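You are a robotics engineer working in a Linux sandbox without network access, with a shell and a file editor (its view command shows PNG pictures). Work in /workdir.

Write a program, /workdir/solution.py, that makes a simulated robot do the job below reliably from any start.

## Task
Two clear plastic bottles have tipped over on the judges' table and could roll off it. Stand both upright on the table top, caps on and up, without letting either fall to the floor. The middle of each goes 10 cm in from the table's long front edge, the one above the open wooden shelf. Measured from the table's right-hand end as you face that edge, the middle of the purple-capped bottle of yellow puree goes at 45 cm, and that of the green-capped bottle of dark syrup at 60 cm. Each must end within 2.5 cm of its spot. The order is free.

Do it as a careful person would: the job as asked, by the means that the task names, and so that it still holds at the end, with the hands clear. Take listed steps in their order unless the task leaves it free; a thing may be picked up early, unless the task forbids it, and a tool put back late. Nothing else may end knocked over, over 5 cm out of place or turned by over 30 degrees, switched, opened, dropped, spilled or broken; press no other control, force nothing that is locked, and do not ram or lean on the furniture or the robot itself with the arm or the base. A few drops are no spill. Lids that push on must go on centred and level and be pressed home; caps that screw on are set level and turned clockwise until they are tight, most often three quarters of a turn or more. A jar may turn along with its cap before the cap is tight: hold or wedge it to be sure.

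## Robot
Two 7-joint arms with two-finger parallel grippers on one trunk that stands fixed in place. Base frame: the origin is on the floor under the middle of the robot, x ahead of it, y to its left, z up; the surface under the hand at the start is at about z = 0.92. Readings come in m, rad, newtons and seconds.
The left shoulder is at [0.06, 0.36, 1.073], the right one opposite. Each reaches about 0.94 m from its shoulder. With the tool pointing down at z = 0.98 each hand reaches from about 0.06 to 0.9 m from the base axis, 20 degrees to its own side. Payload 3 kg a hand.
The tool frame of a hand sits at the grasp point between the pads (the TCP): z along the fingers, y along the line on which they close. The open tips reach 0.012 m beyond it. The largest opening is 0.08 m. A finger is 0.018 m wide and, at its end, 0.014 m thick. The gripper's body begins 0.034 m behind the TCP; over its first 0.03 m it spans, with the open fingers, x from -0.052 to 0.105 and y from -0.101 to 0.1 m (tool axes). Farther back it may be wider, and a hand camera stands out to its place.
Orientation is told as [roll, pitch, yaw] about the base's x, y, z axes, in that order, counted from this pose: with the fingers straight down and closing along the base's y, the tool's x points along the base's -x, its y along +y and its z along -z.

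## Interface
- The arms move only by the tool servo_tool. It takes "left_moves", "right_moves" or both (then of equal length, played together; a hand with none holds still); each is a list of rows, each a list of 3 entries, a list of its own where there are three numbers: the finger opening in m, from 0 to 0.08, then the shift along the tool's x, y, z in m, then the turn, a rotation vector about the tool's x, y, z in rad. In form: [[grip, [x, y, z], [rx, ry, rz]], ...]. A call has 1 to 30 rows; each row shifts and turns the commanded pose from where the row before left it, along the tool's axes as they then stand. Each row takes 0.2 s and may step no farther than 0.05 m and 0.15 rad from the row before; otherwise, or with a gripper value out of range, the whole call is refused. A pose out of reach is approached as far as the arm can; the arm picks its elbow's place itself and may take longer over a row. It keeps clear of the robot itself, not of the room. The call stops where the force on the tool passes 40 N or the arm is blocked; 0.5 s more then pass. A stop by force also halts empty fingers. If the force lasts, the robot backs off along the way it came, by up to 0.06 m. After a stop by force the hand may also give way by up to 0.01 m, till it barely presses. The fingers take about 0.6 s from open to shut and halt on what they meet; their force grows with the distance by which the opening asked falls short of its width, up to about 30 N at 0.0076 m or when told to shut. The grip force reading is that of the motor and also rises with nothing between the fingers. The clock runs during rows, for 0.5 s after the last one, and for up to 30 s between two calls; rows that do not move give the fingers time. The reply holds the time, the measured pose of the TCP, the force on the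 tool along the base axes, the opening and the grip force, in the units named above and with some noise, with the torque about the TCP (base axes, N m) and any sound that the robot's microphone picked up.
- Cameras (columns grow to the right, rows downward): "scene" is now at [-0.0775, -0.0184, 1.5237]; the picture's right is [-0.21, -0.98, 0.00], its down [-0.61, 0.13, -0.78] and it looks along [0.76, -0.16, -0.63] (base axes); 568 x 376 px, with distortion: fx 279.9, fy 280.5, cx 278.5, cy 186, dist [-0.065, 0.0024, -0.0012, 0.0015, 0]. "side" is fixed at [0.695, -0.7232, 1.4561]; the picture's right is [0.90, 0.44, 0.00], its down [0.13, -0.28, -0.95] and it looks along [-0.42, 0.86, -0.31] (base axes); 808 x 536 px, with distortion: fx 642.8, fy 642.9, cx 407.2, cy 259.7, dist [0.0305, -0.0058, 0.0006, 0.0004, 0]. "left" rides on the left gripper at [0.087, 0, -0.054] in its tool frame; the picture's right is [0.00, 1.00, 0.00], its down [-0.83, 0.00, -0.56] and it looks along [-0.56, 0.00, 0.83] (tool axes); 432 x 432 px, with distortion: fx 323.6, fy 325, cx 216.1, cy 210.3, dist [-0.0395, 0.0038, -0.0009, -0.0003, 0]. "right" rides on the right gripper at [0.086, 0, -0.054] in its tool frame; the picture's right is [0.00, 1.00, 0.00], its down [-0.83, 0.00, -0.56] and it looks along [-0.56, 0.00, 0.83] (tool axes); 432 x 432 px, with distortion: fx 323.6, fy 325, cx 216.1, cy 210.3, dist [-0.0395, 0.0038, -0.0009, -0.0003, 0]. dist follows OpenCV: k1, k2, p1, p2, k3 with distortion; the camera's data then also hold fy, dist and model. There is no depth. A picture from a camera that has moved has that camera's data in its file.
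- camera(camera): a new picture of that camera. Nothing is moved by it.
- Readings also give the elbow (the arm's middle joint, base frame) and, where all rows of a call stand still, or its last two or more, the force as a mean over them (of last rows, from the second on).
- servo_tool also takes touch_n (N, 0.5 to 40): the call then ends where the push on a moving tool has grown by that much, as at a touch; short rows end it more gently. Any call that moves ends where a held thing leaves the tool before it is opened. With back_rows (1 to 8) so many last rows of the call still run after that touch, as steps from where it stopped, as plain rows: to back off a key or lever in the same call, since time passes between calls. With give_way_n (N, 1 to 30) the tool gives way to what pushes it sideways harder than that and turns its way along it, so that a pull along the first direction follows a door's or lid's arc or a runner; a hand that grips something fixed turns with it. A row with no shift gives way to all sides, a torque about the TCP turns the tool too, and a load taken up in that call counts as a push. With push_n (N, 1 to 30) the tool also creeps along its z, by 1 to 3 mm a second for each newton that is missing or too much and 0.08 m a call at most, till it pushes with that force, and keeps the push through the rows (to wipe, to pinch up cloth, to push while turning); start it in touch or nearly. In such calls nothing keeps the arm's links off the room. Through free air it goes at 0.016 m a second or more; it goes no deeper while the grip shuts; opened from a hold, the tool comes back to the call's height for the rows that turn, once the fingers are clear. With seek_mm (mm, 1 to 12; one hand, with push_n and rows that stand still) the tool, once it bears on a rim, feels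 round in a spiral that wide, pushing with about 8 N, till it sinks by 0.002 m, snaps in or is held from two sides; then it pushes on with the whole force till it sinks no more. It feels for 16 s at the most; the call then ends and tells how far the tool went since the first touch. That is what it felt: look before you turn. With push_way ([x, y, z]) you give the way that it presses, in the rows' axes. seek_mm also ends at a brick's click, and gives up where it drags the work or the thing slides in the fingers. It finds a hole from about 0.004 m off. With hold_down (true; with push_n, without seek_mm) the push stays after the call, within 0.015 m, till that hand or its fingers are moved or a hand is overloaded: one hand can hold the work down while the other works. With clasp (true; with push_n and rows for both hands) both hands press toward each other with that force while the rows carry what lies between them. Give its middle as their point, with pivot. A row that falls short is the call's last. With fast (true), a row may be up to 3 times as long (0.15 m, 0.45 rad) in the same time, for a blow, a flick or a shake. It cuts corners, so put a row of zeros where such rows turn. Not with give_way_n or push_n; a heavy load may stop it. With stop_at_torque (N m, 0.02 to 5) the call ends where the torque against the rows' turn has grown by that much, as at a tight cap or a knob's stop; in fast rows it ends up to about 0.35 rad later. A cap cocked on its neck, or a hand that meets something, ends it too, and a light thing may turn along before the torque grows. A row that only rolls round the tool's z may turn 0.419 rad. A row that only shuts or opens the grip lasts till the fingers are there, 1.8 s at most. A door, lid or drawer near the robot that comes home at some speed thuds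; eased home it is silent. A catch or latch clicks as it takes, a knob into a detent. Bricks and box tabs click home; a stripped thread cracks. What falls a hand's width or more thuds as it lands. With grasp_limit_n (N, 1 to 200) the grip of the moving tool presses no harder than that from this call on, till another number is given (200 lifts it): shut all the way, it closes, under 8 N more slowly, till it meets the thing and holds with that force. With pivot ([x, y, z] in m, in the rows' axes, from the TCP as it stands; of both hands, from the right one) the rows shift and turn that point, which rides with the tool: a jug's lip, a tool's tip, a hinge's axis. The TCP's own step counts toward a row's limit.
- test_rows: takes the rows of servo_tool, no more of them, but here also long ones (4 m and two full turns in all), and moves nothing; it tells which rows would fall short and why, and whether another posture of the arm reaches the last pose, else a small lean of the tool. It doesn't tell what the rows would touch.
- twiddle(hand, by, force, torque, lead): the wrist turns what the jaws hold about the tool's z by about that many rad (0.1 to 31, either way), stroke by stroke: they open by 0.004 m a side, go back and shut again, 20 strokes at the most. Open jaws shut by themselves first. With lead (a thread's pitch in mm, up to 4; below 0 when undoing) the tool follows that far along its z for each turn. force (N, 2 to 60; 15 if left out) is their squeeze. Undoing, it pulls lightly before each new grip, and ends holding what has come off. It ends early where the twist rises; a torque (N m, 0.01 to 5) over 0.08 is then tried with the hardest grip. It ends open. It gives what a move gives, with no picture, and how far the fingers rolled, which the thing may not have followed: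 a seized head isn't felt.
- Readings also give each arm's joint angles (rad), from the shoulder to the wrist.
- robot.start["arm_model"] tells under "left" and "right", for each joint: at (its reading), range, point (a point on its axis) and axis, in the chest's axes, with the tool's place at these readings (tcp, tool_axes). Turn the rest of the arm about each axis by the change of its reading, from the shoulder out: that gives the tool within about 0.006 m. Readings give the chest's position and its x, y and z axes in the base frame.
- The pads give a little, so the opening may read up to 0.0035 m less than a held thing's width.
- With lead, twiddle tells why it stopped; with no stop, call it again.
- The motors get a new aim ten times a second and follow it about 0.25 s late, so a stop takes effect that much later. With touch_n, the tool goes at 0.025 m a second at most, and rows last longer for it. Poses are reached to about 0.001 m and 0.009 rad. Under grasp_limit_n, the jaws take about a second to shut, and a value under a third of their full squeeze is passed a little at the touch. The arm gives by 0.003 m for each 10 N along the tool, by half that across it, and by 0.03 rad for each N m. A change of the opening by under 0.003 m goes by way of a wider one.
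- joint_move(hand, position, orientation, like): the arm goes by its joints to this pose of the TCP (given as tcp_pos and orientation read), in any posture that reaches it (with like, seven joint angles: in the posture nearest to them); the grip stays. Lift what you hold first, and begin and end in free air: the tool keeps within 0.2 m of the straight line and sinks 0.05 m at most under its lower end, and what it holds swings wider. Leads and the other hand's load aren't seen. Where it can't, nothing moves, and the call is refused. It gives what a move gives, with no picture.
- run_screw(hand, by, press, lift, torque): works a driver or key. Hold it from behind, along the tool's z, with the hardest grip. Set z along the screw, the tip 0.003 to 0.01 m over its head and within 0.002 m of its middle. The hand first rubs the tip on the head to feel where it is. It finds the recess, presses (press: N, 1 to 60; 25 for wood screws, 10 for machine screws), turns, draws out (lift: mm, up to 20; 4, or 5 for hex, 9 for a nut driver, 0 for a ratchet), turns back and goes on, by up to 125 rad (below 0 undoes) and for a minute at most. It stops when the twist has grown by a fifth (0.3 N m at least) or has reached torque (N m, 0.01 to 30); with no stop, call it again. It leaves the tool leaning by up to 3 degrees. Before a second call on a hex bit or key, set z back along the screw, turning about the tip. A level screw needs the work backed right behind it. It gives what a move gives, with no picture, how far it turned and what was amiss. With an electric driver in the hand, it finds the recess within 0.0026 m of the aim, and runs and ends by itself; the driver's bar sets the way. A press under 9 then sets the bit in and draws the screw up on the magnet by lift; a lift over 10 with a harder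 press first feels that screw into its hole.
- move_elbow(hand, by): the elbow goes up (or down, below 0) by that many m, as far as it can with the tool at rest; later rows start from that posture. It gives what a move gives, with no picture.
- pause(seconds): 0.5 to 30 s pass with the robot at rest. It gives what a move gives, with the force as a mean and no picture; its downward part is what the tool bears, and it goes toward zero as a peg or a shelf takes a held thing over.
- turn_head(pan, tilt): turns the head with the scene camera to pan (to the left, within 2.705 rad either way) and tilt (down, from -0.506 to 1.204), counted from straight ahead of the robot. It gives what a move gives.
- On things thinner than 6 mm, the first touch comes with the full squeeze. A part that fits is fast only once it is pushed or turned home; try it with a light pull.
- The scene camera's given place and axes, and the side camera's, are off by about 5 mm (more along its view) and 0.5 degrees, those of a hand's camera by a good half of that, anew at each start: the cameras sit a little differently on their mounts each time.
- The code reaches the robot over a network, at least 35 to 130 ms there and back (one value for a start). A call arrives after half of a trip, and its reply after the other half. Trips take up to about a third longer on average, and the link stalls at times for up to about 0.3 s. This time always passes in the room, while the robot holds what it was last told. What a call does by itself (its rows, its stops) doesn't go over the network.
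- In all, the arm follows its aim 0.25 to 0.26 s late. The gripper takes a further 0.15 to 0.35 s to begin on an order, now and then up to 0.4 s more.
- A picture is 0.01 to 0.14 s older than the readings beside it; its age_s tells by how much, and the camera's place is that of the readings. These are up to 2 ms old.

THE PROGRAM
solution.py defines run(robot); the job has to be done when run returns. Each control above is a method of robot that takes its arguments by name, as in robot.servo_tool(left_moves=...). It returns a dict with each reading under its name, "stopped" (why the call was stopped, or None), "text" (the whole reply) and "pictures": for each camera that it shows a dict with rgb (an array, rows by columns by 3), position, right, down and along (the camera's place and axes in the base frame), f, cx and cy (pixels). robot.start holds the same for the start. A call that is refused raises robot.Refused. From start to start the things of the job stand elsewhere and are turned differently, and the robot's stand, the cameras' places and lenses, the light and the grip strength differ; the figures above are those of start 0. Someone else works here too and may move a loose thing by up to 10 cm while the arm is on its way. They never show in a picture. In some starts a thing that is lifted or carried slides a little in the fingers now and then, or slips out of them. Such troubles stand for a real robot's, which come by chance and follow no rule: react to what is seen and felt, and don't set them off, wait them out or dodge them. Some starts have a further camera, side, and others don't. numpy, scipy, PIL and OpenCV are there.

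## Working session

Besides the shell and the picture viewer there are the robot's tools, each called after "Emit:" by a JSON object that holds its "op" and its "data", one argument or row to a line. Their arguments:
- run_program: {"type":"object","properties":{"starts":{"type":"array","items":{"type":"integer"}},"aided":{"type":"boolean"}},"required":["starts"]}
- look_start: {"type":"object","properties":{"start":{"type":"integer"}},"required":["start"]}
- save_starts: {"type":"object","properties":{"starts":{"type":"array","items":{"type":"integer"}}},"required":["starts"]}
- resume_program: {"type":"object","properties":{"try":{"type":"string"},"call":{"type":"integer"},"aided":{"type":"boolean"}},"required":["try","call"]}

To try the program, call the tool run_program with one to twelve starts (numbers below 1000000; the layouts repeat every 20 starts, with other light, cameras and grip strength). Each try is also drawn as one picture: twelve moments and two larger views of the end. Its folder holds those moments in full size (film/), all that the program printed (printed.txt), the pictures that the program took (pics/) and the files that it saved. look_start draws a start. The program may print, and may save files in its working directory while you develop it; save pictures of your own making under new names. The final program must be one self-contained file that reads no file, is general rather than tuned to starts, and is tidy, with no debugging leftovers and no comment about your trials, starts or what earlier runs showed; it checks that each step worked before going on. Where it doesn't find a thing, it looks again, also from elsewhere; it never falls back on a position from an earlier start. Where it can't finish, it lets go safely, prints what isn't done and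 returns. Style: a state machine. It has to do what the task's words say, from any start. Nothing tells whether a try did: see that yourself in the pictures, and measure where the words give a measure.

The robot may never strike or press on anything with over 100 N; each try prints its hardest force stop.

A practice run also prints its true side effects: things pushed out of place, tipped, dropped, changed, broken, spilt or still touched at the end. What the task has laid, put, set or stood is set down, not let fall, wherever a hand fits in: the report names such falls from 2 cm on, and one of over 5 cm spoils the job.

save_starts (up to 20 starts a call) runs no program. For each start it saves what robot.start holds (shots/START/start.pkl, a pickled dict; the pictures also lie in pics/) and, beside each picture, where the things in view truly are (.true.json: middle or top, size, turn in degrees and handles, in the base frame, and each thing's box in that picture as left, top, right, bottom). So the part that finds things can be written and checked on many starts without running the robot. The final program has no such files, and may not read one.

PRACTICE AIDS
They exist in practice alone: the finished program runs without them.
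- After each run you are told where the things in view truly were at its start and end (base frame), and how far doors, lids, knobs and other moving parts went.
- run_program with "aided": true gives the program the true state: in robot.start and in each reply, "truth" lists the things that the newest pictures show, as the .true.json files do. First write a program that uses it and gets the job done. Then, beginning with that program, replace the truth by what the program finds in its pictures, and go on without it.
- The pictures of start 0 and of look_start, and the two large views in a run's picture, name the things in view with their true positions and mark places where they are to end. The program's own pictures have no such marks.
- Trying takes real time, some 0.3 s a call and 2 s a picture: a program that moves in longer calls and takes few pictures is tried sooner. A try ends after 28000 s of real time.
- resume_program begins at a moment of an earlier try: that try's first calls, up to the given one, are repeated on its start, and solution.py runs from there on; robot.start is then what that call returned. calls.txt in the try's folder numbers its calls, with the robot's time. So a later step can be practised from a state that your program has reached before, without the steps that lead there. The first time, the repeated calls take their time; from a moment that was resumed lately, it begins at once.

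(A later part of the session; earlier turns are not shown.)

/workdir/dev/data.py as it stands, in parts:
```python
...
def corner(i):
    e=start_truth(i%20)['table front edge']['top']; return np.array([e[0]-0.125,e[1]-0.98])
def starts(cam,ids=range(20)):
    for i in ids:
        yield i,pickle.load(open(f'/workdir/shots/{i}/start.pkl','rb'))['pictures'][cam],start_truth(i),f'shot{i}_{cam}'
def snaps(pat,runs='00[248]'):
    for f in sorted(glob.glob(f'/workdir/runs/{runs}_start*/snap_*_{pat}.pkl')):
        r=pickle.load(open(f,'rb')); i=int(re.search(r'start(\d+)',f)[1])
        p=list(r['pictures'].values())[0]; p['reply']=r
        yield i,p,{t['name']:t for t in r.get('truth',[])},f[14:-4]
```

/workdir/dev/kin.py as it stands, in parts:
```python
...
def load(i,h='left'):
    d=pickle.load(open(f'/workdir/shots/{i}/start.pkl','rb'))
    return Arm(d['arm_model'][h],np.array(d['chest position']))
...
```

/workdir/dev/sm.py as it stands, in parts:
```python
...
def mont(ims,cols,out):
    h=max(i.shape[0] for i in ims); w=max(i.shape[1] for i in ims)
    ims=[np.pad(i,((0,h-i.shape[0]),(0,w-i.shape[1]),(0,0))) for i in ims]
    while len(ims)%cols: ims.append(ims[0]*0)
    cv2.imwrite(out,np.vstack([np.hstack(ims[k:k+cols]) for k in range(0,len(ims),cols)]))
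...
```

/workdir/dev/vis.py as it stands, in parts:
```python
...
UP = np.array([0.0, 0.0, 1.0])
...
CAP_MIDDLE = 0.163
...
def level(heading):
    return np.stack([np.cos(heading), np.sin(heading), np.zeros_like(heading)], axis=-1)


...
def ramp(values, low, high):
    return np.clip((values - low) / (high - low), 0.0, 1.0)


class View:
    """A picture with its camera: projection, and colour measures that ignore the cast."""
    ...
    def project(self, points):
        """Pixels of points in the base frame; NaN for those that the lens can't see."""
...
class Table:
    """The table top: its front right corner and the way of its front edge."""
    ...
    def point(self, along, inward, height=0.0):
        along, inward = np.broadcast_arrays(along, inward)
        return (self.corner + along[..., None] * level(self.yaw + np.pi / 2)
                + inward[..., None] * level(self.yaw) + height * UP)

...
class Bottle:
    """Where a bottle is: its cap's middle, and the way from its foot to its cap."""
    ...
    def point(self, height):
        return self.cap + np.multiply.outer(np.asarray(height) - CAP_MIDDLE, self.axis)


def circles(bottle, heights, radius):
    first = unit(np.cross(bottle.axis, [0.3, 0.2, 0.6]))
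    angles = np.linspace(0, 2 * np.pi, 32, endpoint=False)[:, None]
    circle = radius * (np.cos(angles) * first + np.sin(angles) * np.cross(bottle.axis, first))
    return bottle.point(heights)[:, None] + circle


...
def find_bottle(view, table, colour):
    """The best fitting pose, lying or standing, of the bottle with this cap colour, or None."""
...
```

```bash
cd /workdir; cat dev/base.py; cat dev/e3.py; cat dev/kin.py; cat dev/data.py; cat dev/t2.py; cat dev/sm.py
```

```text
import pickle, time
import numpy as np
from scipy.spatial.transform import Rotation as Rot
np.set_printoptions(precision=3,suppress=True,linewidth=200)
R0=np.diag([-1.,1,-1])
def tool(head,lift=0.0):
    c=np.array([np.cos(head),np.sin(head),0]); u=np.array([0,0,1.])
    x=c*np.cos(lift)+u*np.sin(lift); z=c*np.sin(lift)-u*np.cos(lift)
    return np.c_[x,np.cross(z,x),z]
def log(*a):
    print(*a,file=open('log.txt','a'))
class B:
    def __init__(s,robot):
        s.r=robot; s.last=robot.start; s.n=0; s.grip={'left':0.08,'right':0.08}
        s.cmd={h:s.pose(h) for h in s.grip}; s.T={}; s.note(robot.start)
    def note(s,r):
        for t in r.get('truth',[]): s.T[t['name']]=t
    def pose(s,h):
        return np.array(s.last[h+'_tcp_pos']),Rot.from_euler('xyz',s.last[h+'_orientation']).as_matrix()@R0
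    def rows(s,h,way,step=0.04,turn=0.12):
        p,R=s.cmd[h]; out=[]
        for p1,R1 in way:
            p1=np.array(p1,float)
            w=Rot.from_matrix(R.T@R1).as_rotvec(); d=p1-p
            n=max(1,int(np.ceil(max(np.linalg.norm(d)/step,np.linalg.norm(w)/turn))))
            for k in range(n):
                out.append([s.grip[h],(R.T@d/n).tolist(),(w/n).tolist()]); R=R@Rot.from_rotvec(w/n).as_matrix()
            p=p1
        s.cmd[h]=(p,R)
        return out
    def show(s,h,tag=''):
        l=s.last; s.note(l); p,R=s.pose(h)
        log(tag,l['time'],p,'e',((p-s.cmd[h][0])*1000).round(1),'Fz',l.get(h+'_mean force',l[h+'_force'])[2],l[h+'_opening'],l[h+'_gripper_force'],[(n[0],t['centre'],t['tilt'],t['yaw']) for n,t in s.T.items() if 'bottle' in n],l['stopped'] or '',[x for x in l['text'].split('\n') if 'sound' in x or 'heard' in x])
    def go(s,h,way,tag='',step=0.04,turn=0.12,**k):
        rows=s.rows(h,way,step,turn)
        for i in range(0,len(rows),30):
            s.last=s.r.servo_tool(**{h+'_moves':rows[i:i+30]},**k); s.show(h,tag)
            if s.last['stopped']: s.cmd[h]=s.pose(h); break
        return s.last
    def fingers(s,h,g,n=1,**k):
        s.grip[h]=g
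        s.last=s.r.servo_tool(**{h+'_moves':[[g,[0,0,0],[0,0,0]]]*n},**k); s.show(h,'grip')
    def snap(s,cam,tag):
        r=s.r.camera(camera=cam); s.n+=1; s.note(r)
        pickle.dump(r,open(f'snap_{s.n:02d}_{tag}_{cam}.pkl','wb'))
        return r
def run(robot):
    b=B(robot); T=b.T
    e=T['table front edge']['top']; xe=e[0]-0.125; yr=e[1]-0.98
    b.go('right',[([xe+0.0,yr+0.12,1.27],tool(np.pi))],'corner'); b.snap('right','corner')
    b.go('right',[([0.33,-0.55,1.35],tool(np.pi))],'park')
    for name,gy in (('puree bottle',0.45),('syrup bottle',0.6)):
        def cur():
            c=np.array(T[name]['centre']); head=np.radians(T[name]['yaw']+270)
            R=tool(head); return c,head,R,R[:,0]
        c,head,R,u=cur()
        b.go('left',[(c+0.07*u+[0,0,0.3],R)],'above'); b.snap('left','high')
        for k in range(3):
            c,head,R,u=cur(); g=c-0.01*u
            b.go('left',[(c+0.04*u+[0,0,0.13],R)],'above'); b.snap('left','mid')
            if np.linalg.norm(cur()[0]-c)>0.004: continue
            b.go('left',[(g+[0,0,0.06],R)],'above')
            if np.linalg.norm(cur()[0]-c)<0.004: break
        b.go('left',[(g+[0,0,0.0],R)],'down',touch_n=6)
        b.fingers('left',0.0,grasp_limit_n=13); b.snap('left','shut')
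        b.go('left',[(g+[0,0,0.015],R),(g+0.04*u+[0,0,0.02],R)],'lift',step=0.015)
        goal=np.array([xe+0.1,yr+gy,0.92+0.074])
        p0=b.pose('left')[0]
        lost=False
        for k in range(1,7):
            f=k/6; lift=f*np.pi/2; hd=head+(1.5*np.pi-head)*min(1,f*1.3)
            p=p0+(goal-p0)*f*0.8; p[2]=0.92+0.02+0.074*np.sin(lift)+0.029*np.cos(lift)
            r=b.go('left',[(p,tool(hd,lift))],f'turn{k}',turn=0.08)
            if r['left_opening']<0.04: lost=True; log(r['text']); print('LOST'); break
        b.snap('left',f'turn')
        if lost: b.snap('scene','lost'); return
        R=tool(1.5*np.pi,np.pi/2)
        b.go('left',[(goal+[0,0,0.02],R)],'over')
        b.go('left',[(goal-[0,0,0.01],R)],'set',step=0.003,touch_n=3)
        b.fingers('left',0.08); b.snap('left','open')
        p=b.pose('left')[0]
        b.go('left',[(p+[0,0.02,0.005],R),(p+[0,0.05,0.04],R),(p+[0,0.08,0.15],R)],'back',step=0.02); b.snap('left','back')
        b.go('left',[(p+[0,0.15,0.25],tool(1.25*np.pi,0.5)),(p+[0,0.2,0.3],tool(np.pi))],'home')
    b.snap('scene','end')
import pickle, numpy as np
from scipy.spatial.transform import Rotation as Rot
from scipy.optimize import least_squares
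class Arm:
    def __init__(s, m, chest):
        s.at=np.array(m['at']); s.lo,s.hi=np.array(m['range']).T
        s.pt=np.array(m['point'])+chest; s.ax=np.array(m['axis']); s.ax/=np.linalg.norm(s.ax,axis=1)[:,None]
        s.tcp=np.array(m['tcp'])+chest; s.R0=Rot.from_matrix(np.array(m['tool_axes']).T).as_matrix()
    def fk(s,q):
        Rs=Rot.from_rotvec(s.ax*(q-s.at)[:,None]).as_matrix()
        R=np.eye(3); t=np.zeros(3); P=[];A=[]
        for i in range(7):
            P.append(R@s.pt[i]+t); A.append(R@s.ax[i])
            t=t+R@(s.pt[i]-Rs[i]@s.pt[i]); R=R@Rs[i]
        return R@s.tcp+t, R@s.R0, np.array(P), np.array(A)
    def ik(s,p,R,q0,w=0.02):
        def f(q):
            a,B,_,_=s.fk(q)
            return np.r_[(a-p)*10,Rot.from_matrix(B@R.T).as_rotvec()*2,w*(q-q0)]
        r=least_squares(f,np.clip(q0,s.lo+1e-3,s.hi-1e-3),bounds=(s.lo,s.hi))
        return r.x,np.linalg.norm(r.fun[:6])
def load(i,h='left'):
    d=pickle.load(open(f'/workdir/shots/{i}/start.pkl','rb'))
    return Arm(d['arm_model'][h],np.array(d['chest position']))
def side(psi,down=0):
    z=np.array([np.cos(psi)*np.cos(down),np.sin(psi)*np.cos(down),-np.sin(down)])
    y=np.array([np.sin(psi),-np.cos(psi),0]); 
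    return np.c_[np.cross(y,z),y,z]
import pickle,glob,json,re,numpy as np,os
def start_truth(i):
    T={}
    for f in glob.glob(f'/workdir/shots/{i}/pics/*.true.json'):
        for t in json.load(open(f))['things']: T[t['name']]=t
    return T
def corner(i):
    e=start_truth(i%20)['table front edge']['top']; return np.array([e[0]-0.125,e[1]-0.98])
def starts(cam,ids=range(20)):
    for i in ids:
        yield i,pickle.load(open(f'/workdir/shots/{i}/start.pkl','rb'))['pictures'][cam],start_truth(i),f'shot{i}_{cam}'
def snaps(pat,runs='00[248]'):
    for f in sorted(glob.glob(f'/workdir/runs/{runs}_start*/snap_*_{pat}.pkl')):
        r=pickle.load(open(f,'rb')); i=int(re.search(r'start(\d+)',f)[1])
        p=list(r['pictures'].values())[0]; p['reply']=r
        yield i,p,{t['name']:t for t in r.get('truth',[])},f[14:-4]
from data import *
from vis import *
import time
for name,src in (('scene',starts('scene')),('end',snaps('end_scene')),('corner',snaps('corner_right')),('high',snaps('high_left'))):
    out=[];t=time.time()
    for i,p,T,n in src:
        tb=find_table(View(p)); c=corner(i)
        if tb is None: out.append('None'); continue
        ex=tb.inward(np.array([c[0],c[1]+(0.1 if name=='corner' else 0.55),0.92]))
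        out.append(f"{-ex*1000:.0f}/{np.degrees(tb.yaw):.1f}/{(tb.corner[1]-c[1])*1000:.0f}{'*' if tb.end_seen else ''}")
    print(name,round((time.time()-t)/len(out),2),' '.join(out))
import pickle,sys,cv2,glob,numpy as np,os
def mont(ims,cols,out):
    h=max(i.shape[0] for i in ims); w=max(i.shape[1] for i in ims)
    ims=[np.pad(i,((0,h-i.shape[0]),(0,w-i.shape[1]),(0,0))) for i in ims]
    while len(ims)%cols: ims.append(ims[0]*0)
    cv2.imwrite(out,np.vstack([np.hstack(ims[k:k+cols]) for k in range(0,len(ims),cols)]))
if __name__=='__main__':
    ims=[]
    for f in sys.argv[2:]:
        if f.endswith('.png'): im=cv2.imread(f)
        else: im=list(pickle.load(open(f,'rb'))['pictures'].values())[0]['rgb'][:,:,::-1].copy()
        cv2.putText(im,os.path.basename(f)[:-4],(5,im.shape[0]-8),0,0.5,(0,255,255),1); ims.append(im)
    mont(ims,int(sys.argv[1]),'/workdir/dev/m.png')
```

```bash
cd /workdir; python3 dev/sm.py 4 runs/004_start1/snap_*.pkl; ls runs/004_start1 runs; python3 - <<'E'
import pickle
r=pickle.load(open('/workdir/runs/004_start1/snap_02_high_left.pkl','rb'))
for t in r['truth']: print(t)
print({k:v for k,v in r['pictures']['left'].items() if k!='rgb'})
print(r.keys())
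E
```

```text
runs:
002_start0
003_start0
004_start1
004_start2
004_start3
004_start4
004_start5
004_start6
004_start7
004_start8
005_start6
006_start6
007_start6
008_start10
008_start11
008_start12
008_start13
008_start14
008_start15
008_start16
008_start17
008_start18
008_start19
008_start9
009_start6

runs/004_start1:
calls.txt
film
film.png
pics
printed.txt
snap_01_corner_right.pkl
snap_02_high_left.pkl
snap_03_mid_left.pkl
snap_04_shut_left.pkl
snap_05_turn_left.pkl
snap_06_open_left.pkl
snap_07_back_left.pkl
snap_08_high_left.pkl
snap_09_mid_left.pkl
snap_10_shut_left.pkl
snap_11_turn_left.pkl
snap_12_open_left.pkl
snap_13_back_left.pkl
snap_14_end_scene.pkl
solution.py
{'name': 'puree bottle', 'centre': [0.367, -0.046, 0.949], 'size': [0.058, 0.058, 0.168], 'yaw': -90.0, 'tilt': 90, 'foot_top_z': [0.912, 0.986]}
{'name': 'table front edge', 'top': [0.335, 0.28, 0.92], 'size': [1.8, 0.23], 'yaw': -90.0}
{'name': 'syrup bottle', 'centre': [0.391, 0.096, 0.949], 'size': [0.058, 0.058, 0.168], 'yaw': -85.0, 'tilt': 90, 'foot_top_z': [0.913, 0.984]}
{'name': 'lid', 'centre': [0.288, -0.047, 0.949], 'size': [0.036, 0.036, 0.016], 'yaw': -90.0, 'tilt': 90, 'foot_top_z': [0.926, 0.971]}
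{'name': 'lid', 'centre': [0.312, 0.09, 0.949], 'size': [0.036, 0.036, 0.016], 'yaw': -85.0, 'tilt': 90, 'foot_top_z': [0.927, 0.971]}
{'name': 'diffuser cover', 'centre': [0.565, 0.039, 1.055], 'size': [0.084, 0.082, 0.104], 'yaw': -90.0, 'tilt': 0, 'foot_top_z': [1.003, 1.107]}
{'name': 'second mist switch', 'centre': [0.487, 0.03, 0.97], 'handles': [[0.484, 0.03, 0.971]], 'moves': 'turns', 'axis': [0.0, 1.0, 0.0], 'pivot': [0.508, 0.03, 0.96], 'now': 50.0, 'shut_open': [0.0, 50.0]}
{'name': 'mist diffuser', 'centre': [0.565, 0.039, 1.034], 'size': [0.084, 0.084, 0.078], 'yaw': -90.0, 'tilt': 0, 'foot_top_z': [0.995, 1.073]}
{'name': 'diffuser cover', 'centre': [0.567, 0.209, 1.055], 'size': [0.084, 0.082, 0.104], 'yaw': -90.0, 'tilt': 0, 'foot_top_z': [1.003, 1.107]}
{'name': 'wide-knob glass cloche', 'centre': [0.591, 0.234, 1.126], 'size': [0.193, 0.193, 0.261], 'yaw': -90.0, 'tilt': 0, 'foot_top_z': [0.995, 1.256], 'handles': [[0.591, 0.234, 1.24]]}
{'name': 'first mist switch', 'centre': [0.487, 0.23, 0.97], 'handles': [[0.484, 0.23, 0.971]], 'moves': 'turns', 'axis': [0.0, 1.0, 0.0], 'pivot': [0.508, 0.23, 0.96], 'now': 50.0, 'shut_open': [0.0, 50.0]}
{'name': 'mist diffuser', 'centre': [0.567, 0.209, 1.034], 'size': [0.084, 0.084, 0.078], 'yaw': -90.0, 'tilt': 0, 'foot_top_z': [0.995, 1.073]}
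{'position': array([ 0.2103, -0.0469,  1.3017]), 'right': array([-0.0019,  1.    ,  0.002 ]), 'down': array([8.269e-01, 4.000e-04, 5.623e-01]), 'along': array([ 0.5623,  0.0028, -0.8269]), 'f': 323.6, 'cx': 216.1, 'cy': 210.3, 'fy': 325.0, 'dist': array([-0.0395,  0.0038, -0.0009, -0.0003,  0.    ]), 'model': 'radial', 'age_s': 0.033}
dict_keys(['stopped', 'text', 'taken', 'truth', 'pictures'])
```

View /workdir/dev/m.png

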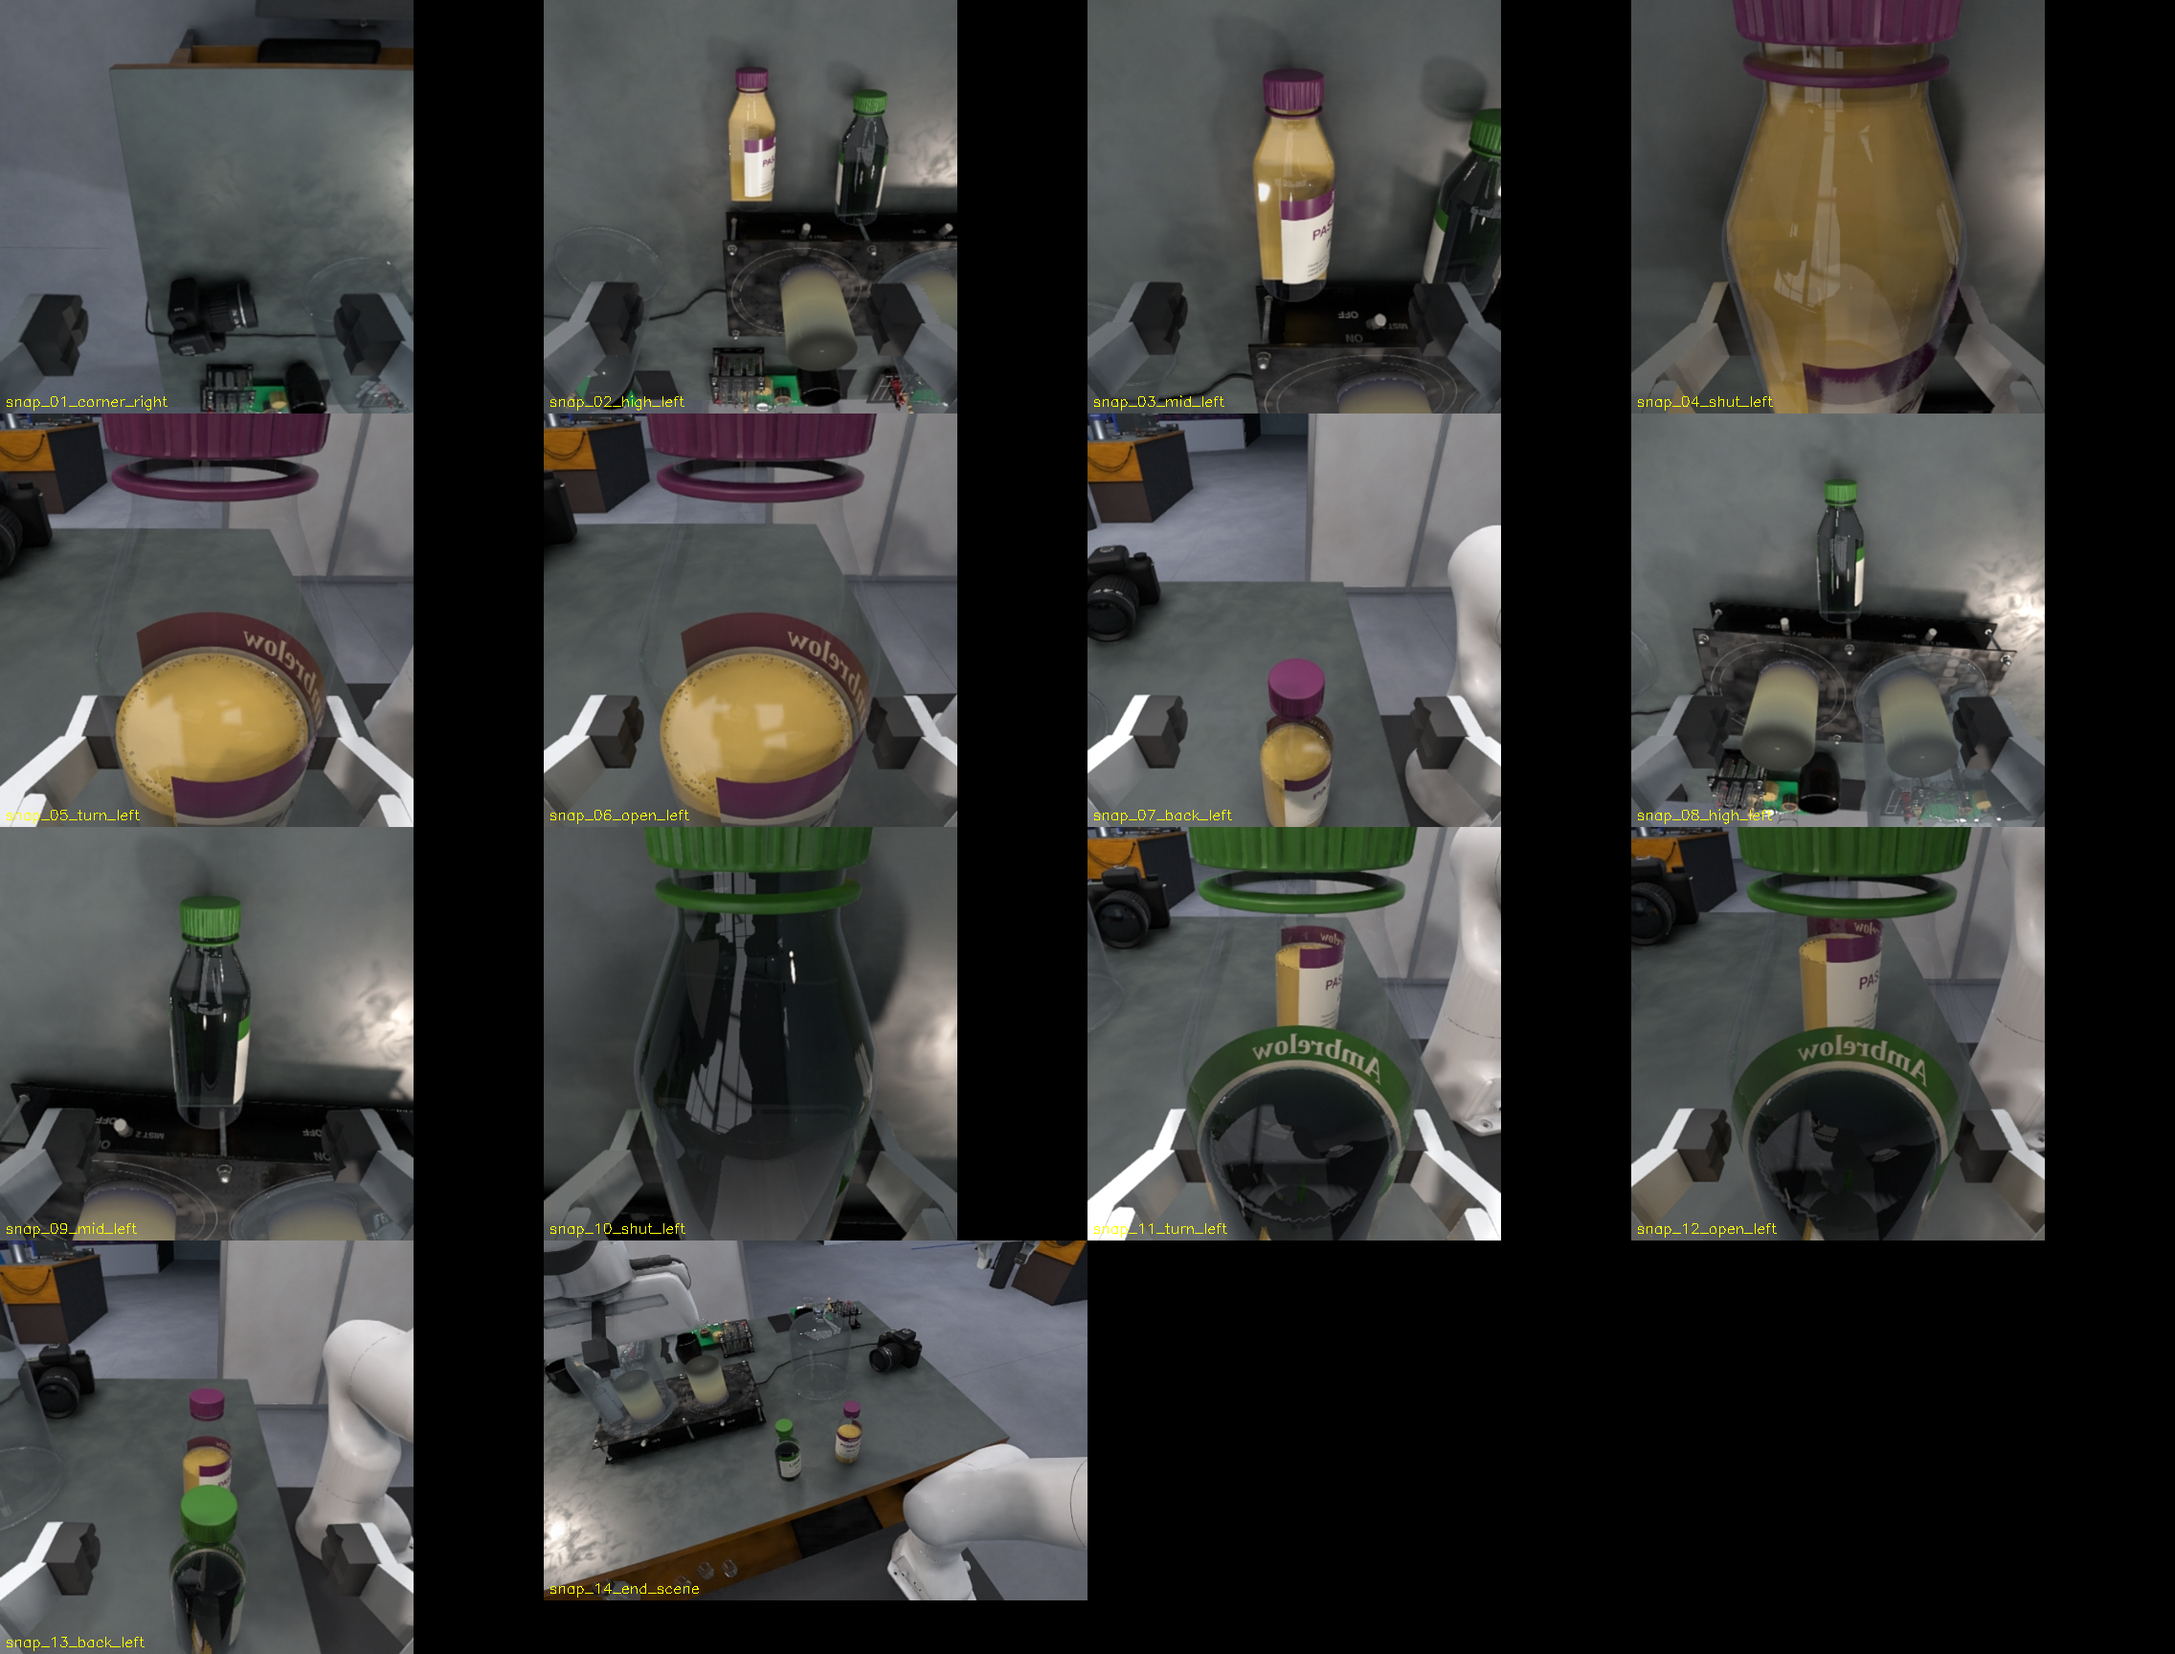

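```bash
cd /workdir/dev; cat > t3.py <<'E'
from data import *
from vis import *
import time,sys
np.set_printoptions(precision=3,suppress=True,linewidth=200)
NAMES={'purple':'puree bottle','green':'syrup bottle'}
def truth_bottle(t):
    c=np.array(t['centre'])
    if t['tilt']<20: return Bottle(c+(CAP_MIDDLE-0.084)*UP,UP)
    u=level(np.radians(t['yaw']+270.0)); return Bottle(c+(CAP_MIDDLE-0.084)*u,u)
def test(name,src):
    t0=time.time();k=0
    res={c:[] for c in NAMES}
    for i,p,T,n in src:
        v=View(p); c=corner(i); tb=Table(np.array([*c,0.92]),0.0,True);k+=1
        for col,nm in NAMES.items():
            g=find_bottle(v,tb,col)
            if nm not in T:
                res[col].append('x' if not g else f'x({g[0].score:.2f})'); continue
            tr=truth_bottle(T[nm]); px=v.project(tr.cap)
            vis=np.all((px>0)&(px<v.size))
            if not g: res[col].append('NONE' if vis else 'out'); continue
            b=g[0]; e=(b.point(0.084)-tr.point(0.084))*1000
            dh=np.degrees((b.heading-tr.heading+np.pi)%(2*np.pi)-np.pi) if not b.standing and not tr.standing else (0 if b.standing==tr.standing else 999)
            res[col].append(f"{'' if vis else 'out:'}{e[0]:.0f},{e[1]:.0f},{dh:.0f}[{b.parts[0]:.2f} {b.parts[1]:.2f}|{g[1].score if len(g)>1 else 0:.2f}]")
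    print('==',name,round((time.time()-t0)/k,2))
    for c in res: print(c,' '.join(res[c]))
if __name__=='__main__':
    for a in sys.argv[1:]:
        test(a,starts(a) if a in('scene','left','right') else snaps(a))
E
python3 t3.py high_left mid_left
```

```text
== high_left 0.54
purple -3,0,-0[0.83 0.92|0.00] out -1,1,0[0.76 0.90|0.00] out 1,-3,0[0.78 0.91|0.00] out -5,0,1[0.78 0.89|0.00] out -1,-1,0[0.81 0.92|0.00] out 1,-0,1[0.77 0.90|0.00] out -1,-1,0[0.79 0.88|0.00] out 1,-3,0[0.75 0.91|0.00] out -1,4,1[0.76 0.92|0.00] out 2,-1,0[0.77 0.91|0.00] out -7,1,0[0.76 0.90|0.00] out 0,-1,0[0.80 0.90|0.00] out -5,0,0[0.81 0.88|0.00] out 1,1,0[0.80 0.89|0.00] out -2,-1,0[0.76 0.89|0.00] out -3,0,1[0.81 0.89|0.00] out -4,-0,0[0.78 0.91|0.00] out -1,2,0[0.72 0.87|0.00] out 1,-3,1[0.79 0.89|0.00] out -3,-1,1[0.79 0.89|0.00] out
green -2,-2,-1[0.81 0.51|0.00] -3,1,-0[0.77 0.63|0.00] 1,-2,-1[0.84 0.52|0.00] -0,4,1[0.80 0.61|0.00] 2,0,2[0.84 0.53|0.00] 2,1,1[0.80 0.65|0.00] -4,-3,-1[0.84 0.55|0.00] -4,1,1[0.81 0.64|0.00] -0,4,2[0.83 0.53|0.00] -1,2,1[0.79 0.66|0.00] 1,-2,-1[0.83 0.55|0.00] 2,3,2[0.81 0.62|0.00] 0,4,2[0.84 0.54|0.00] 0,3,1[0.78 0.64|0.00] 3,-5,-1[0.84 0.52|0.00] 3,-0,1[0.81 0.63|0.00] 0,7,2[0.85 0.46|0.00] 0,7,2[0.81 0.66|0.00] 4,-3,-1[0.84 0.51|0.00] 3,2,1[0.80 0.63|0.00] -5,-1,-1[0.83 0.52|0.00] -7,1,1[0.79 0.66|0.00] 2,-3,-1[0.84 0.54|0.00] 1,2,1[0.80 0.63|0.00] -3,5,2[0.83 0.52|0.00] -4,2,1[0.79 0.64|0.00] 2,6,2[0.84 0.54|0.00] 1,3,0[0.78 0.64|0.00] -1,-2,-1[0.84 0.49|0.00] -1,1,1[0.80 0.63|0.00] -2,0,-1[0.82 0.54|0.00] -3,2,1[0.77 0.65|0.00] -2,2,1[0.83 0.58|0.00] -3,1,1[0.78 0.67|0.00] 2,1,-1[0.84 0.51|0.00] 0,4,1[0.80 0.63|0.00] 2,1,2[0.83 0.54|0.00] 2,-0,1[0.80 0.64|0.00] -2,-1,-1[0.83 0.53|0.00] -3,1,1[0.78 0.66|0.00]
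== mid_left 0.92
purple -3,1,0[0.79 0.93|0.00] out -1,1,0[0.77 0.93|0.00] out 1,-2,0[0.79 0.94|0.00] out -4,-0,0[0.78 0.93|0.00] out -1,-0,0[0.76 0.94|0.00] out 3,-0,1[0.77 0.94|0.41] out -0,1,0[0.80 0.93|0.00] out 1,-3,-0[0.79 0.94|0.00] out -0,3,1[0.78 0.95|0.00] out 2,-1,0[0.76 0.93|0.00] out -6,2,0[0.79 0.93|0.00] out 1,-0,0[0.77 0.93|0.00] out -4,1,0[0.80 0.91|0.00] out 0,2,0[0.78 0.93|0.41] out -2,0,0[0.78 0.94|0.00] out -2,1,0[0.79 0.92|0.00] out -3,0,0[0.78 0.94|0.00] out -1,2,0[0.79 0.93|0.00] out 1,-3,1[0.81 0.92|0.41] out -3,-0,0[0.80 0.89|0.00] out
green -2,-34,-22[0.66 0.31|0.00] -3,2,1[0.81 0.66|0.00] out:3,-27,-13[0.56 0.24|0.00] -0,3,1[0.83 0.71|0.00] out:3,-42,-24[0.51 0.24|0.00] 2,0,1[0.81 0.71|0.00] out:-1,-32,-13[0.46 0.20|0.00] -4,1,1[0.82 0.74|0.00] out:1,-37,-20[0.46 0.21|0.00] -1,2,1[0.81 0.72|0.00] out:5,-28,-12[0.56 0.23|0.00] 3,3,1[0.83 0.72|0.00] out:0,-45,-26[0.42 0.19|0.00] 0,3,1[0.81 0.75|0.00] out:4,-36,-16[0.59 0.27|0.00] 2,1,1[0.82 0.69|0.00] out:3,-35,-20[0.45 0.21|0.00] -0,5,2[0.83 0.74|0.00] out:5,-41,-23[0.52 0.23|0.00] 2,2,1[0.83 0.71|0.00] out:-5,-43,-21[0.36 0.20|0.00] -6,2,1[0.81 0.75|0.00] out:4,-30,-13[0.51 0.23|0.00] 1,2,1[0.83 0.71|0.00] out:-1,-38,-21[0.40 0.19|0.00] -4,2,0[0.79 0.71|0.00] out:3,-34,-19[0.49 0.20|0.00] 1,4,1[0.82 0.71|0.00] out:1,-39,-23[0.45 0.24|0.00] -2,3,1[0.81 0.72|0.00] out -2,2,1[0.79 0.72|0.33] out:1,-39,-24[0.44 0.24|0.00] -3,1,1[0.81 0.74|0.00] out:4,-22,-9[0.48 0.22|0.00] 0,4,1[0.83 0.73|0.00] out:5,-27,-11[0.50 0.24|0.00] 1,-1,1[0.82 0.74|0.00] out:1,-35,-19[0.37 0.17|0.00] -3,0,0[0.79 0.73|0.00]
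```

```bash
cd /workdir/dev; python3 t3.py scene end_scene back_left left right 2>&1 | cut -c1-1200
```

```text
== scene 0.76
purple -5,0,0[0.62 0.67|0.00] -6,-18,-0[0.66 0.75|0.00] 3,-2,-0[0.67 0.71|0.37] -8,6,1[0.74 0.78|0.43] -5,0,0[0.64 0.74|0.00] -0,2,-0[0.67 0.69|0.37] -8,-1,0[0.69 0.72|0.40] -8,6,0[0.67 0.80|0.36] 4,-3,0[0.62 0.72|0.00] 3,-3,0[0.69 0.74|0.39] -10,0,1[0.67 0.71|0.38] -9,-4,0[0.66 0.76|0.37] -1,4,0[0.67 0.72|0.36] 4,-1,1[0.59 0.70|0.00] -0,-2,-0[0.60 0.64|0.00] -0,7,1[0.64 0.72|0.00] 2,-8,0[0.71 0.78|0.40] 11,10,0[0.58 0.69|0.00] -10,-2,0[0.65 0.77|0.37] 1,5,0[0.67 0.67|0.39]
green -191,-44,999[0.66 0.00|0.61] -5,-16,1[0.81 0.49|0.64] -179,-36,999[0.68 0.00|0.63] -195,-43,999[0.66 0.00|0.66] -184,-45,999[0.64 0.00|0.62] -174,-50,999[0.65 0.00|0.63] -194,-46,999[0.69 0.00|0.60] -5,10,2[0.81 0.53|0.65] -186,-48,999[0.67 0.00|0.67] -175,-49,999[0.67 0.00|0.63] -8,4,3[0.85 0.46|0.65] -5,-3,3[0.83 0.49|0.66] 2,5,-1[0.82 0.47|0.63] 6,4,3[0.82 0.47|0.63] -183,-53,999[0.68 0.00|0.63] -178,-52,999[0.65 0.00|0.65] 3,-4,2[0.82 0.56|0.67] -168,-36,999[0.65 0.00|0.60] -195,-48,999[0.66 0.00|0.61] -191,-41,999[0.71 0.00|0.60]
== end_scene 0.87
purple -4,-15,0[0.87 0.00|0.51] 2,0,0[0.86 0.00|0.50] -10,7,0[0.87 0.00|0.51] -3,2,0[0.86 0.00|0.51] -2,1,0[0.81 0.00|0.50] out -8,6,0[0.86 0.00|0.50] 4,-3,0[0.80 0.00|0.53] -6,3,0[0.82 0.00|0.52] -13,-1,0[0.84 0.00|0.52] 1,3,0[0.85 0.00|0.49] 6,-1,0[0.75 0.00|0.51] -1,0,0[0.77 0.00|0.53] -4,8,0[0.75 0.00|0.52] 3,-8,0[0.85 0.00|0.51] 10,13,0[0.79 0.00|0.53] -10,2,0[0.81 0.00|0.53] 3,3,0[0.82 0.00|0.52] 2,-4,0[0.79 0.00|0.51]
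green -5,-15,0[0.77 0.00|0.53] 6,-2,0[0.78 0.00|0.49] -7,6,0[0.78 0.00|0.51] -3,3,0[0.76 0.00|0.47] 3,3,0[0.75 0.00|0.49] -4,0,0[0.76 0.00|0.49] -7,7,0[0.78 0.00|0.49] 8,-2,0[0.74 0.00|0.49] -7,3,0[0.79 0.00|0.48] -9,-4,0[0.79 0.00|0.51] 2,5,0[0.76 0.00|0.53] 8,-1,0[0.77 0.00|0.50] 3,0,0[0.74 0.00|0.43] 1,7,0[0.73 0.00|0.44] 3,-8,0[0.77 0.00|0.54] 12,10,0[0.80 0.00|0.49] -8,1,0[0.75 0.00|0.47] 5,5,0[0.74 0.00|0.48] 7,-2,0[0.74 0.00|0.54]
== back_left 0.77
purple -2,-6,0[0.92 0.00|0.46] -1,-8,0[0.88 0.00|0.33] -1,-2,0[0.92 0.00|0.47] -1,-0,0[0.87 0.00|0.35] 2,3,0[0.93 0.00|0.44] 3,0,0[0.88 0.00|0.38] -0,-5,0[0.91 0.00|0.43] -0,-10,0[0.89 0.00|0.37] 1,2,0[0.92 0.00|0.44] 1,-0,0[0.87 0.00|0.34] -1,1,0[0.92 0.00|0.51] -0,2,0[0.87 0.00|0.33] out out 2,-2,0[0.92 0.00|0.46] 3,-2,0[0.88 0.00|0.41] -3,-1,0[0.93 0.00|0.45] -4,0,0[0.88 0.00|0.36] 1,0,0[0.91 0.00|0.45] 1,2,0[0.87 0.00|0.30] -2,-5,0[0.90 0.00|0.43] -2,-15,0[0.89 0.00|0.37] -0,1,0[0.93 0.00|0.51] -0,1,0[0.87 0.00|0.37] -1,-1,0[0.91 0.00|0.43] -1,-8,0[0.88 0.00|0.35] -3,5,0[0.91 0.00|0.42] -2,6,0[0.86 0.00|0.36] -1,-2,0[0.92 0.00|0.44] -0,-6,0[0.89 0.00|0.38] -1,2,0[0.93 0.00|0.44] -0,-2,0[0.89 0.00|0.37] 1,-0,0[0.91 0.00|0.45] 1,-6,0[0.87 0.00|0.37] -2,2,0[0.88 0.00|0.48] -2,1,0[0.88 0.00|0.38] 2,3,0[0.91 0.00|0.50] 3,5,0[0.87 0.00|0.30] -0,2,0[0.92 0.00|0.45] 0,-4,0[0.88 0.00|0.34]
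green out -1,-3,0[0.86 0.00|0.47] out -1,-2,0[0.90 0.00|0.50] out 2,3,0[0.90 0.00|0.54] out -1,-4,0[0.87 0.00|0.52] out -0,4,0[0.88 0.00|0.53] out 0,1,0[0.91 0.00|0.47] out -1,3,0[0.88 0.00|0.49] out 2,-1,0[0.90 0.00|0.53] out -4,0,0[0.89 0.00|0.50] out 1,1,0[0.90 0.00|0.53] out -2,-2,0[0.84 0.00|0.48] out -1,1,0[0.90 0.00|0.46] out -0,1,0[0.85 0.00|0.47] out -2,6,0[0.90 0.00|0.47] out -1,0,0[0.89 0.00|0.52] out -1,3,0[0.88 0.00|0.53] out 1,1,0[0.87 0.00|0.52] out -2,2,0[0.91 0.00|0.53] out 2,4,0[0.90 0.00|0.47] out -1,3,0[0.87 0.00|0.53]
== left 0.58
purple -5,2,0[0.83 0.86|0.44] out -0,-4,0[0.79 0.88|0.44] -5,1,1[0.71 0.82|0.00] out:69,-0,-0[0.63 0.42|0.00] out:73,1,-2[0.55 0.40|0.00] -2,-0,0[0.69 0.82|0.00] out 1,6,1[0.81 0.86|0.44] -5,-2,0[0.74 0.85|0.41] 1,0,0[0.68 0.83|0.00] out:62,1,-2[0.54 0.41|0.00] out out:62,1,-2[0.66 0.40|0.00] -1,0,0[0.74 0.82|0.39] out:67,-1,1[0.69 0.43|0.00] -4,-1,1[0.77 0.84|0.42] out:65,-1,-3[0.71 0.41|0.00] -1,3,0[0.73 0.78|0.37] 1,-4,0[0.66 0.89|0.46]
green -4,2,0[0.78 0.52|0.41] out 1,-3,-0[0.77 0.58|0.45] -4,1,1[0.81 0.59|0.46] 4,1,1[0.86 0.47|0.00] 1,1,1[0.75 0.61|0.52] 1,2,0[0.79 0.60|0.48] out 1,6,1[0.78 0.54|0.40] -3,-1,0[0.79 0.61|0.45] 4,1,0[0.81 0.49|0.49] -1,1,0[0.81 0.53|0.00] out out:59,1,-23[0.38 0.23|0.00] 1,2,0[0.80 0.52|0.44] out:61,-2,-22[0.36 0.25|0.00] -3,0,0[0.77 0.58|0.45] out 0,4,-0[0.77 0.42|0.44] 1,-2,0[0.72 0.63|0.46]
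== right 0.42
purple 0,4,0[0.76 0.85|0.00] out out -1,-1,1[0.68 0.89|0.00] out:67,-5,-13[0.50 0.41|0.00] out:68,-6,-11[0.47 0.41|0.00] -2,-0,1[0.68 0.88|0.00] out -5,-2,1[0.67 0.89|0.00] -3,-0,1[0.70 0.88|0.00] -2,-6,1[0.77 0.89|0.00] -1,5,1[0.70 0.91|0.00] out -1,-1,0[0.77 0.91|0.40] -2,-2,1[0.67 0.88|0.00] out:68,-8,-10[0.57 0.43|0.00] -1,1,0[0.73 0.86|0.00] out 1,-5,1[0.64 0.91|0.00] -2,2,1[0.78 0.87|0.39]
green out out out 1,-3,-0[0.82 0.50|0.46] out out 1,-2,-0[0.80 0.51|0.52] out -1,-3,-1[0.80 0.46|0.48] 1,-5,-0[0.70 0.28|0.38] out 1,3,-0[0.84 0.42|0.48] out 1,-1,-0[0.80 0.47|0.44] 1,-3,-0[0.86 0.47|0.47] out out out 4,-8,-1[0.83 0.41|0.43] out
```

```bash
cd /workdir/dev; cat > t4.py <<'E'
from data import *
from vis import *
from sm import mont
from t3 import truth_bottle,NAMES
ims=[]
for pat in ('shut_left','open_left'):
  for k,(i,p,T,n) in enumerate(snaps(pat)):
    if k not in (2,3,10,11): continue
    col='purple' if k%2==0 else 'green'
    v=View(p); tr=truth_bottle(T[NAMES[col]])
    im=cv2.resize(p['rgb'][:150,:,::-1],None,fx=2,fy=2)
    m=cv2.resize((ramp(v.tints[col],0.1,0.24)[:150]*255).astype(np.uint8),None,fx=2,fy=2)
    im=np.hstack([im,cv2.cvtColor(m,cv2.COLOR_GRAY2BGR)])
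    for h,r,c in ((0.155,0.018,(0,255,255)),(0.149,0.0175,(255,255,0))):
        for q in v.project(circles(tr,[h],r))[0]:
            cv2.circle(im,tuple((q*2).astype(int)),2,c,-1)
    ims.append(im)
mont(ims,1,'m.png')
E
python3 t4.py
```

```text
(no output)
```

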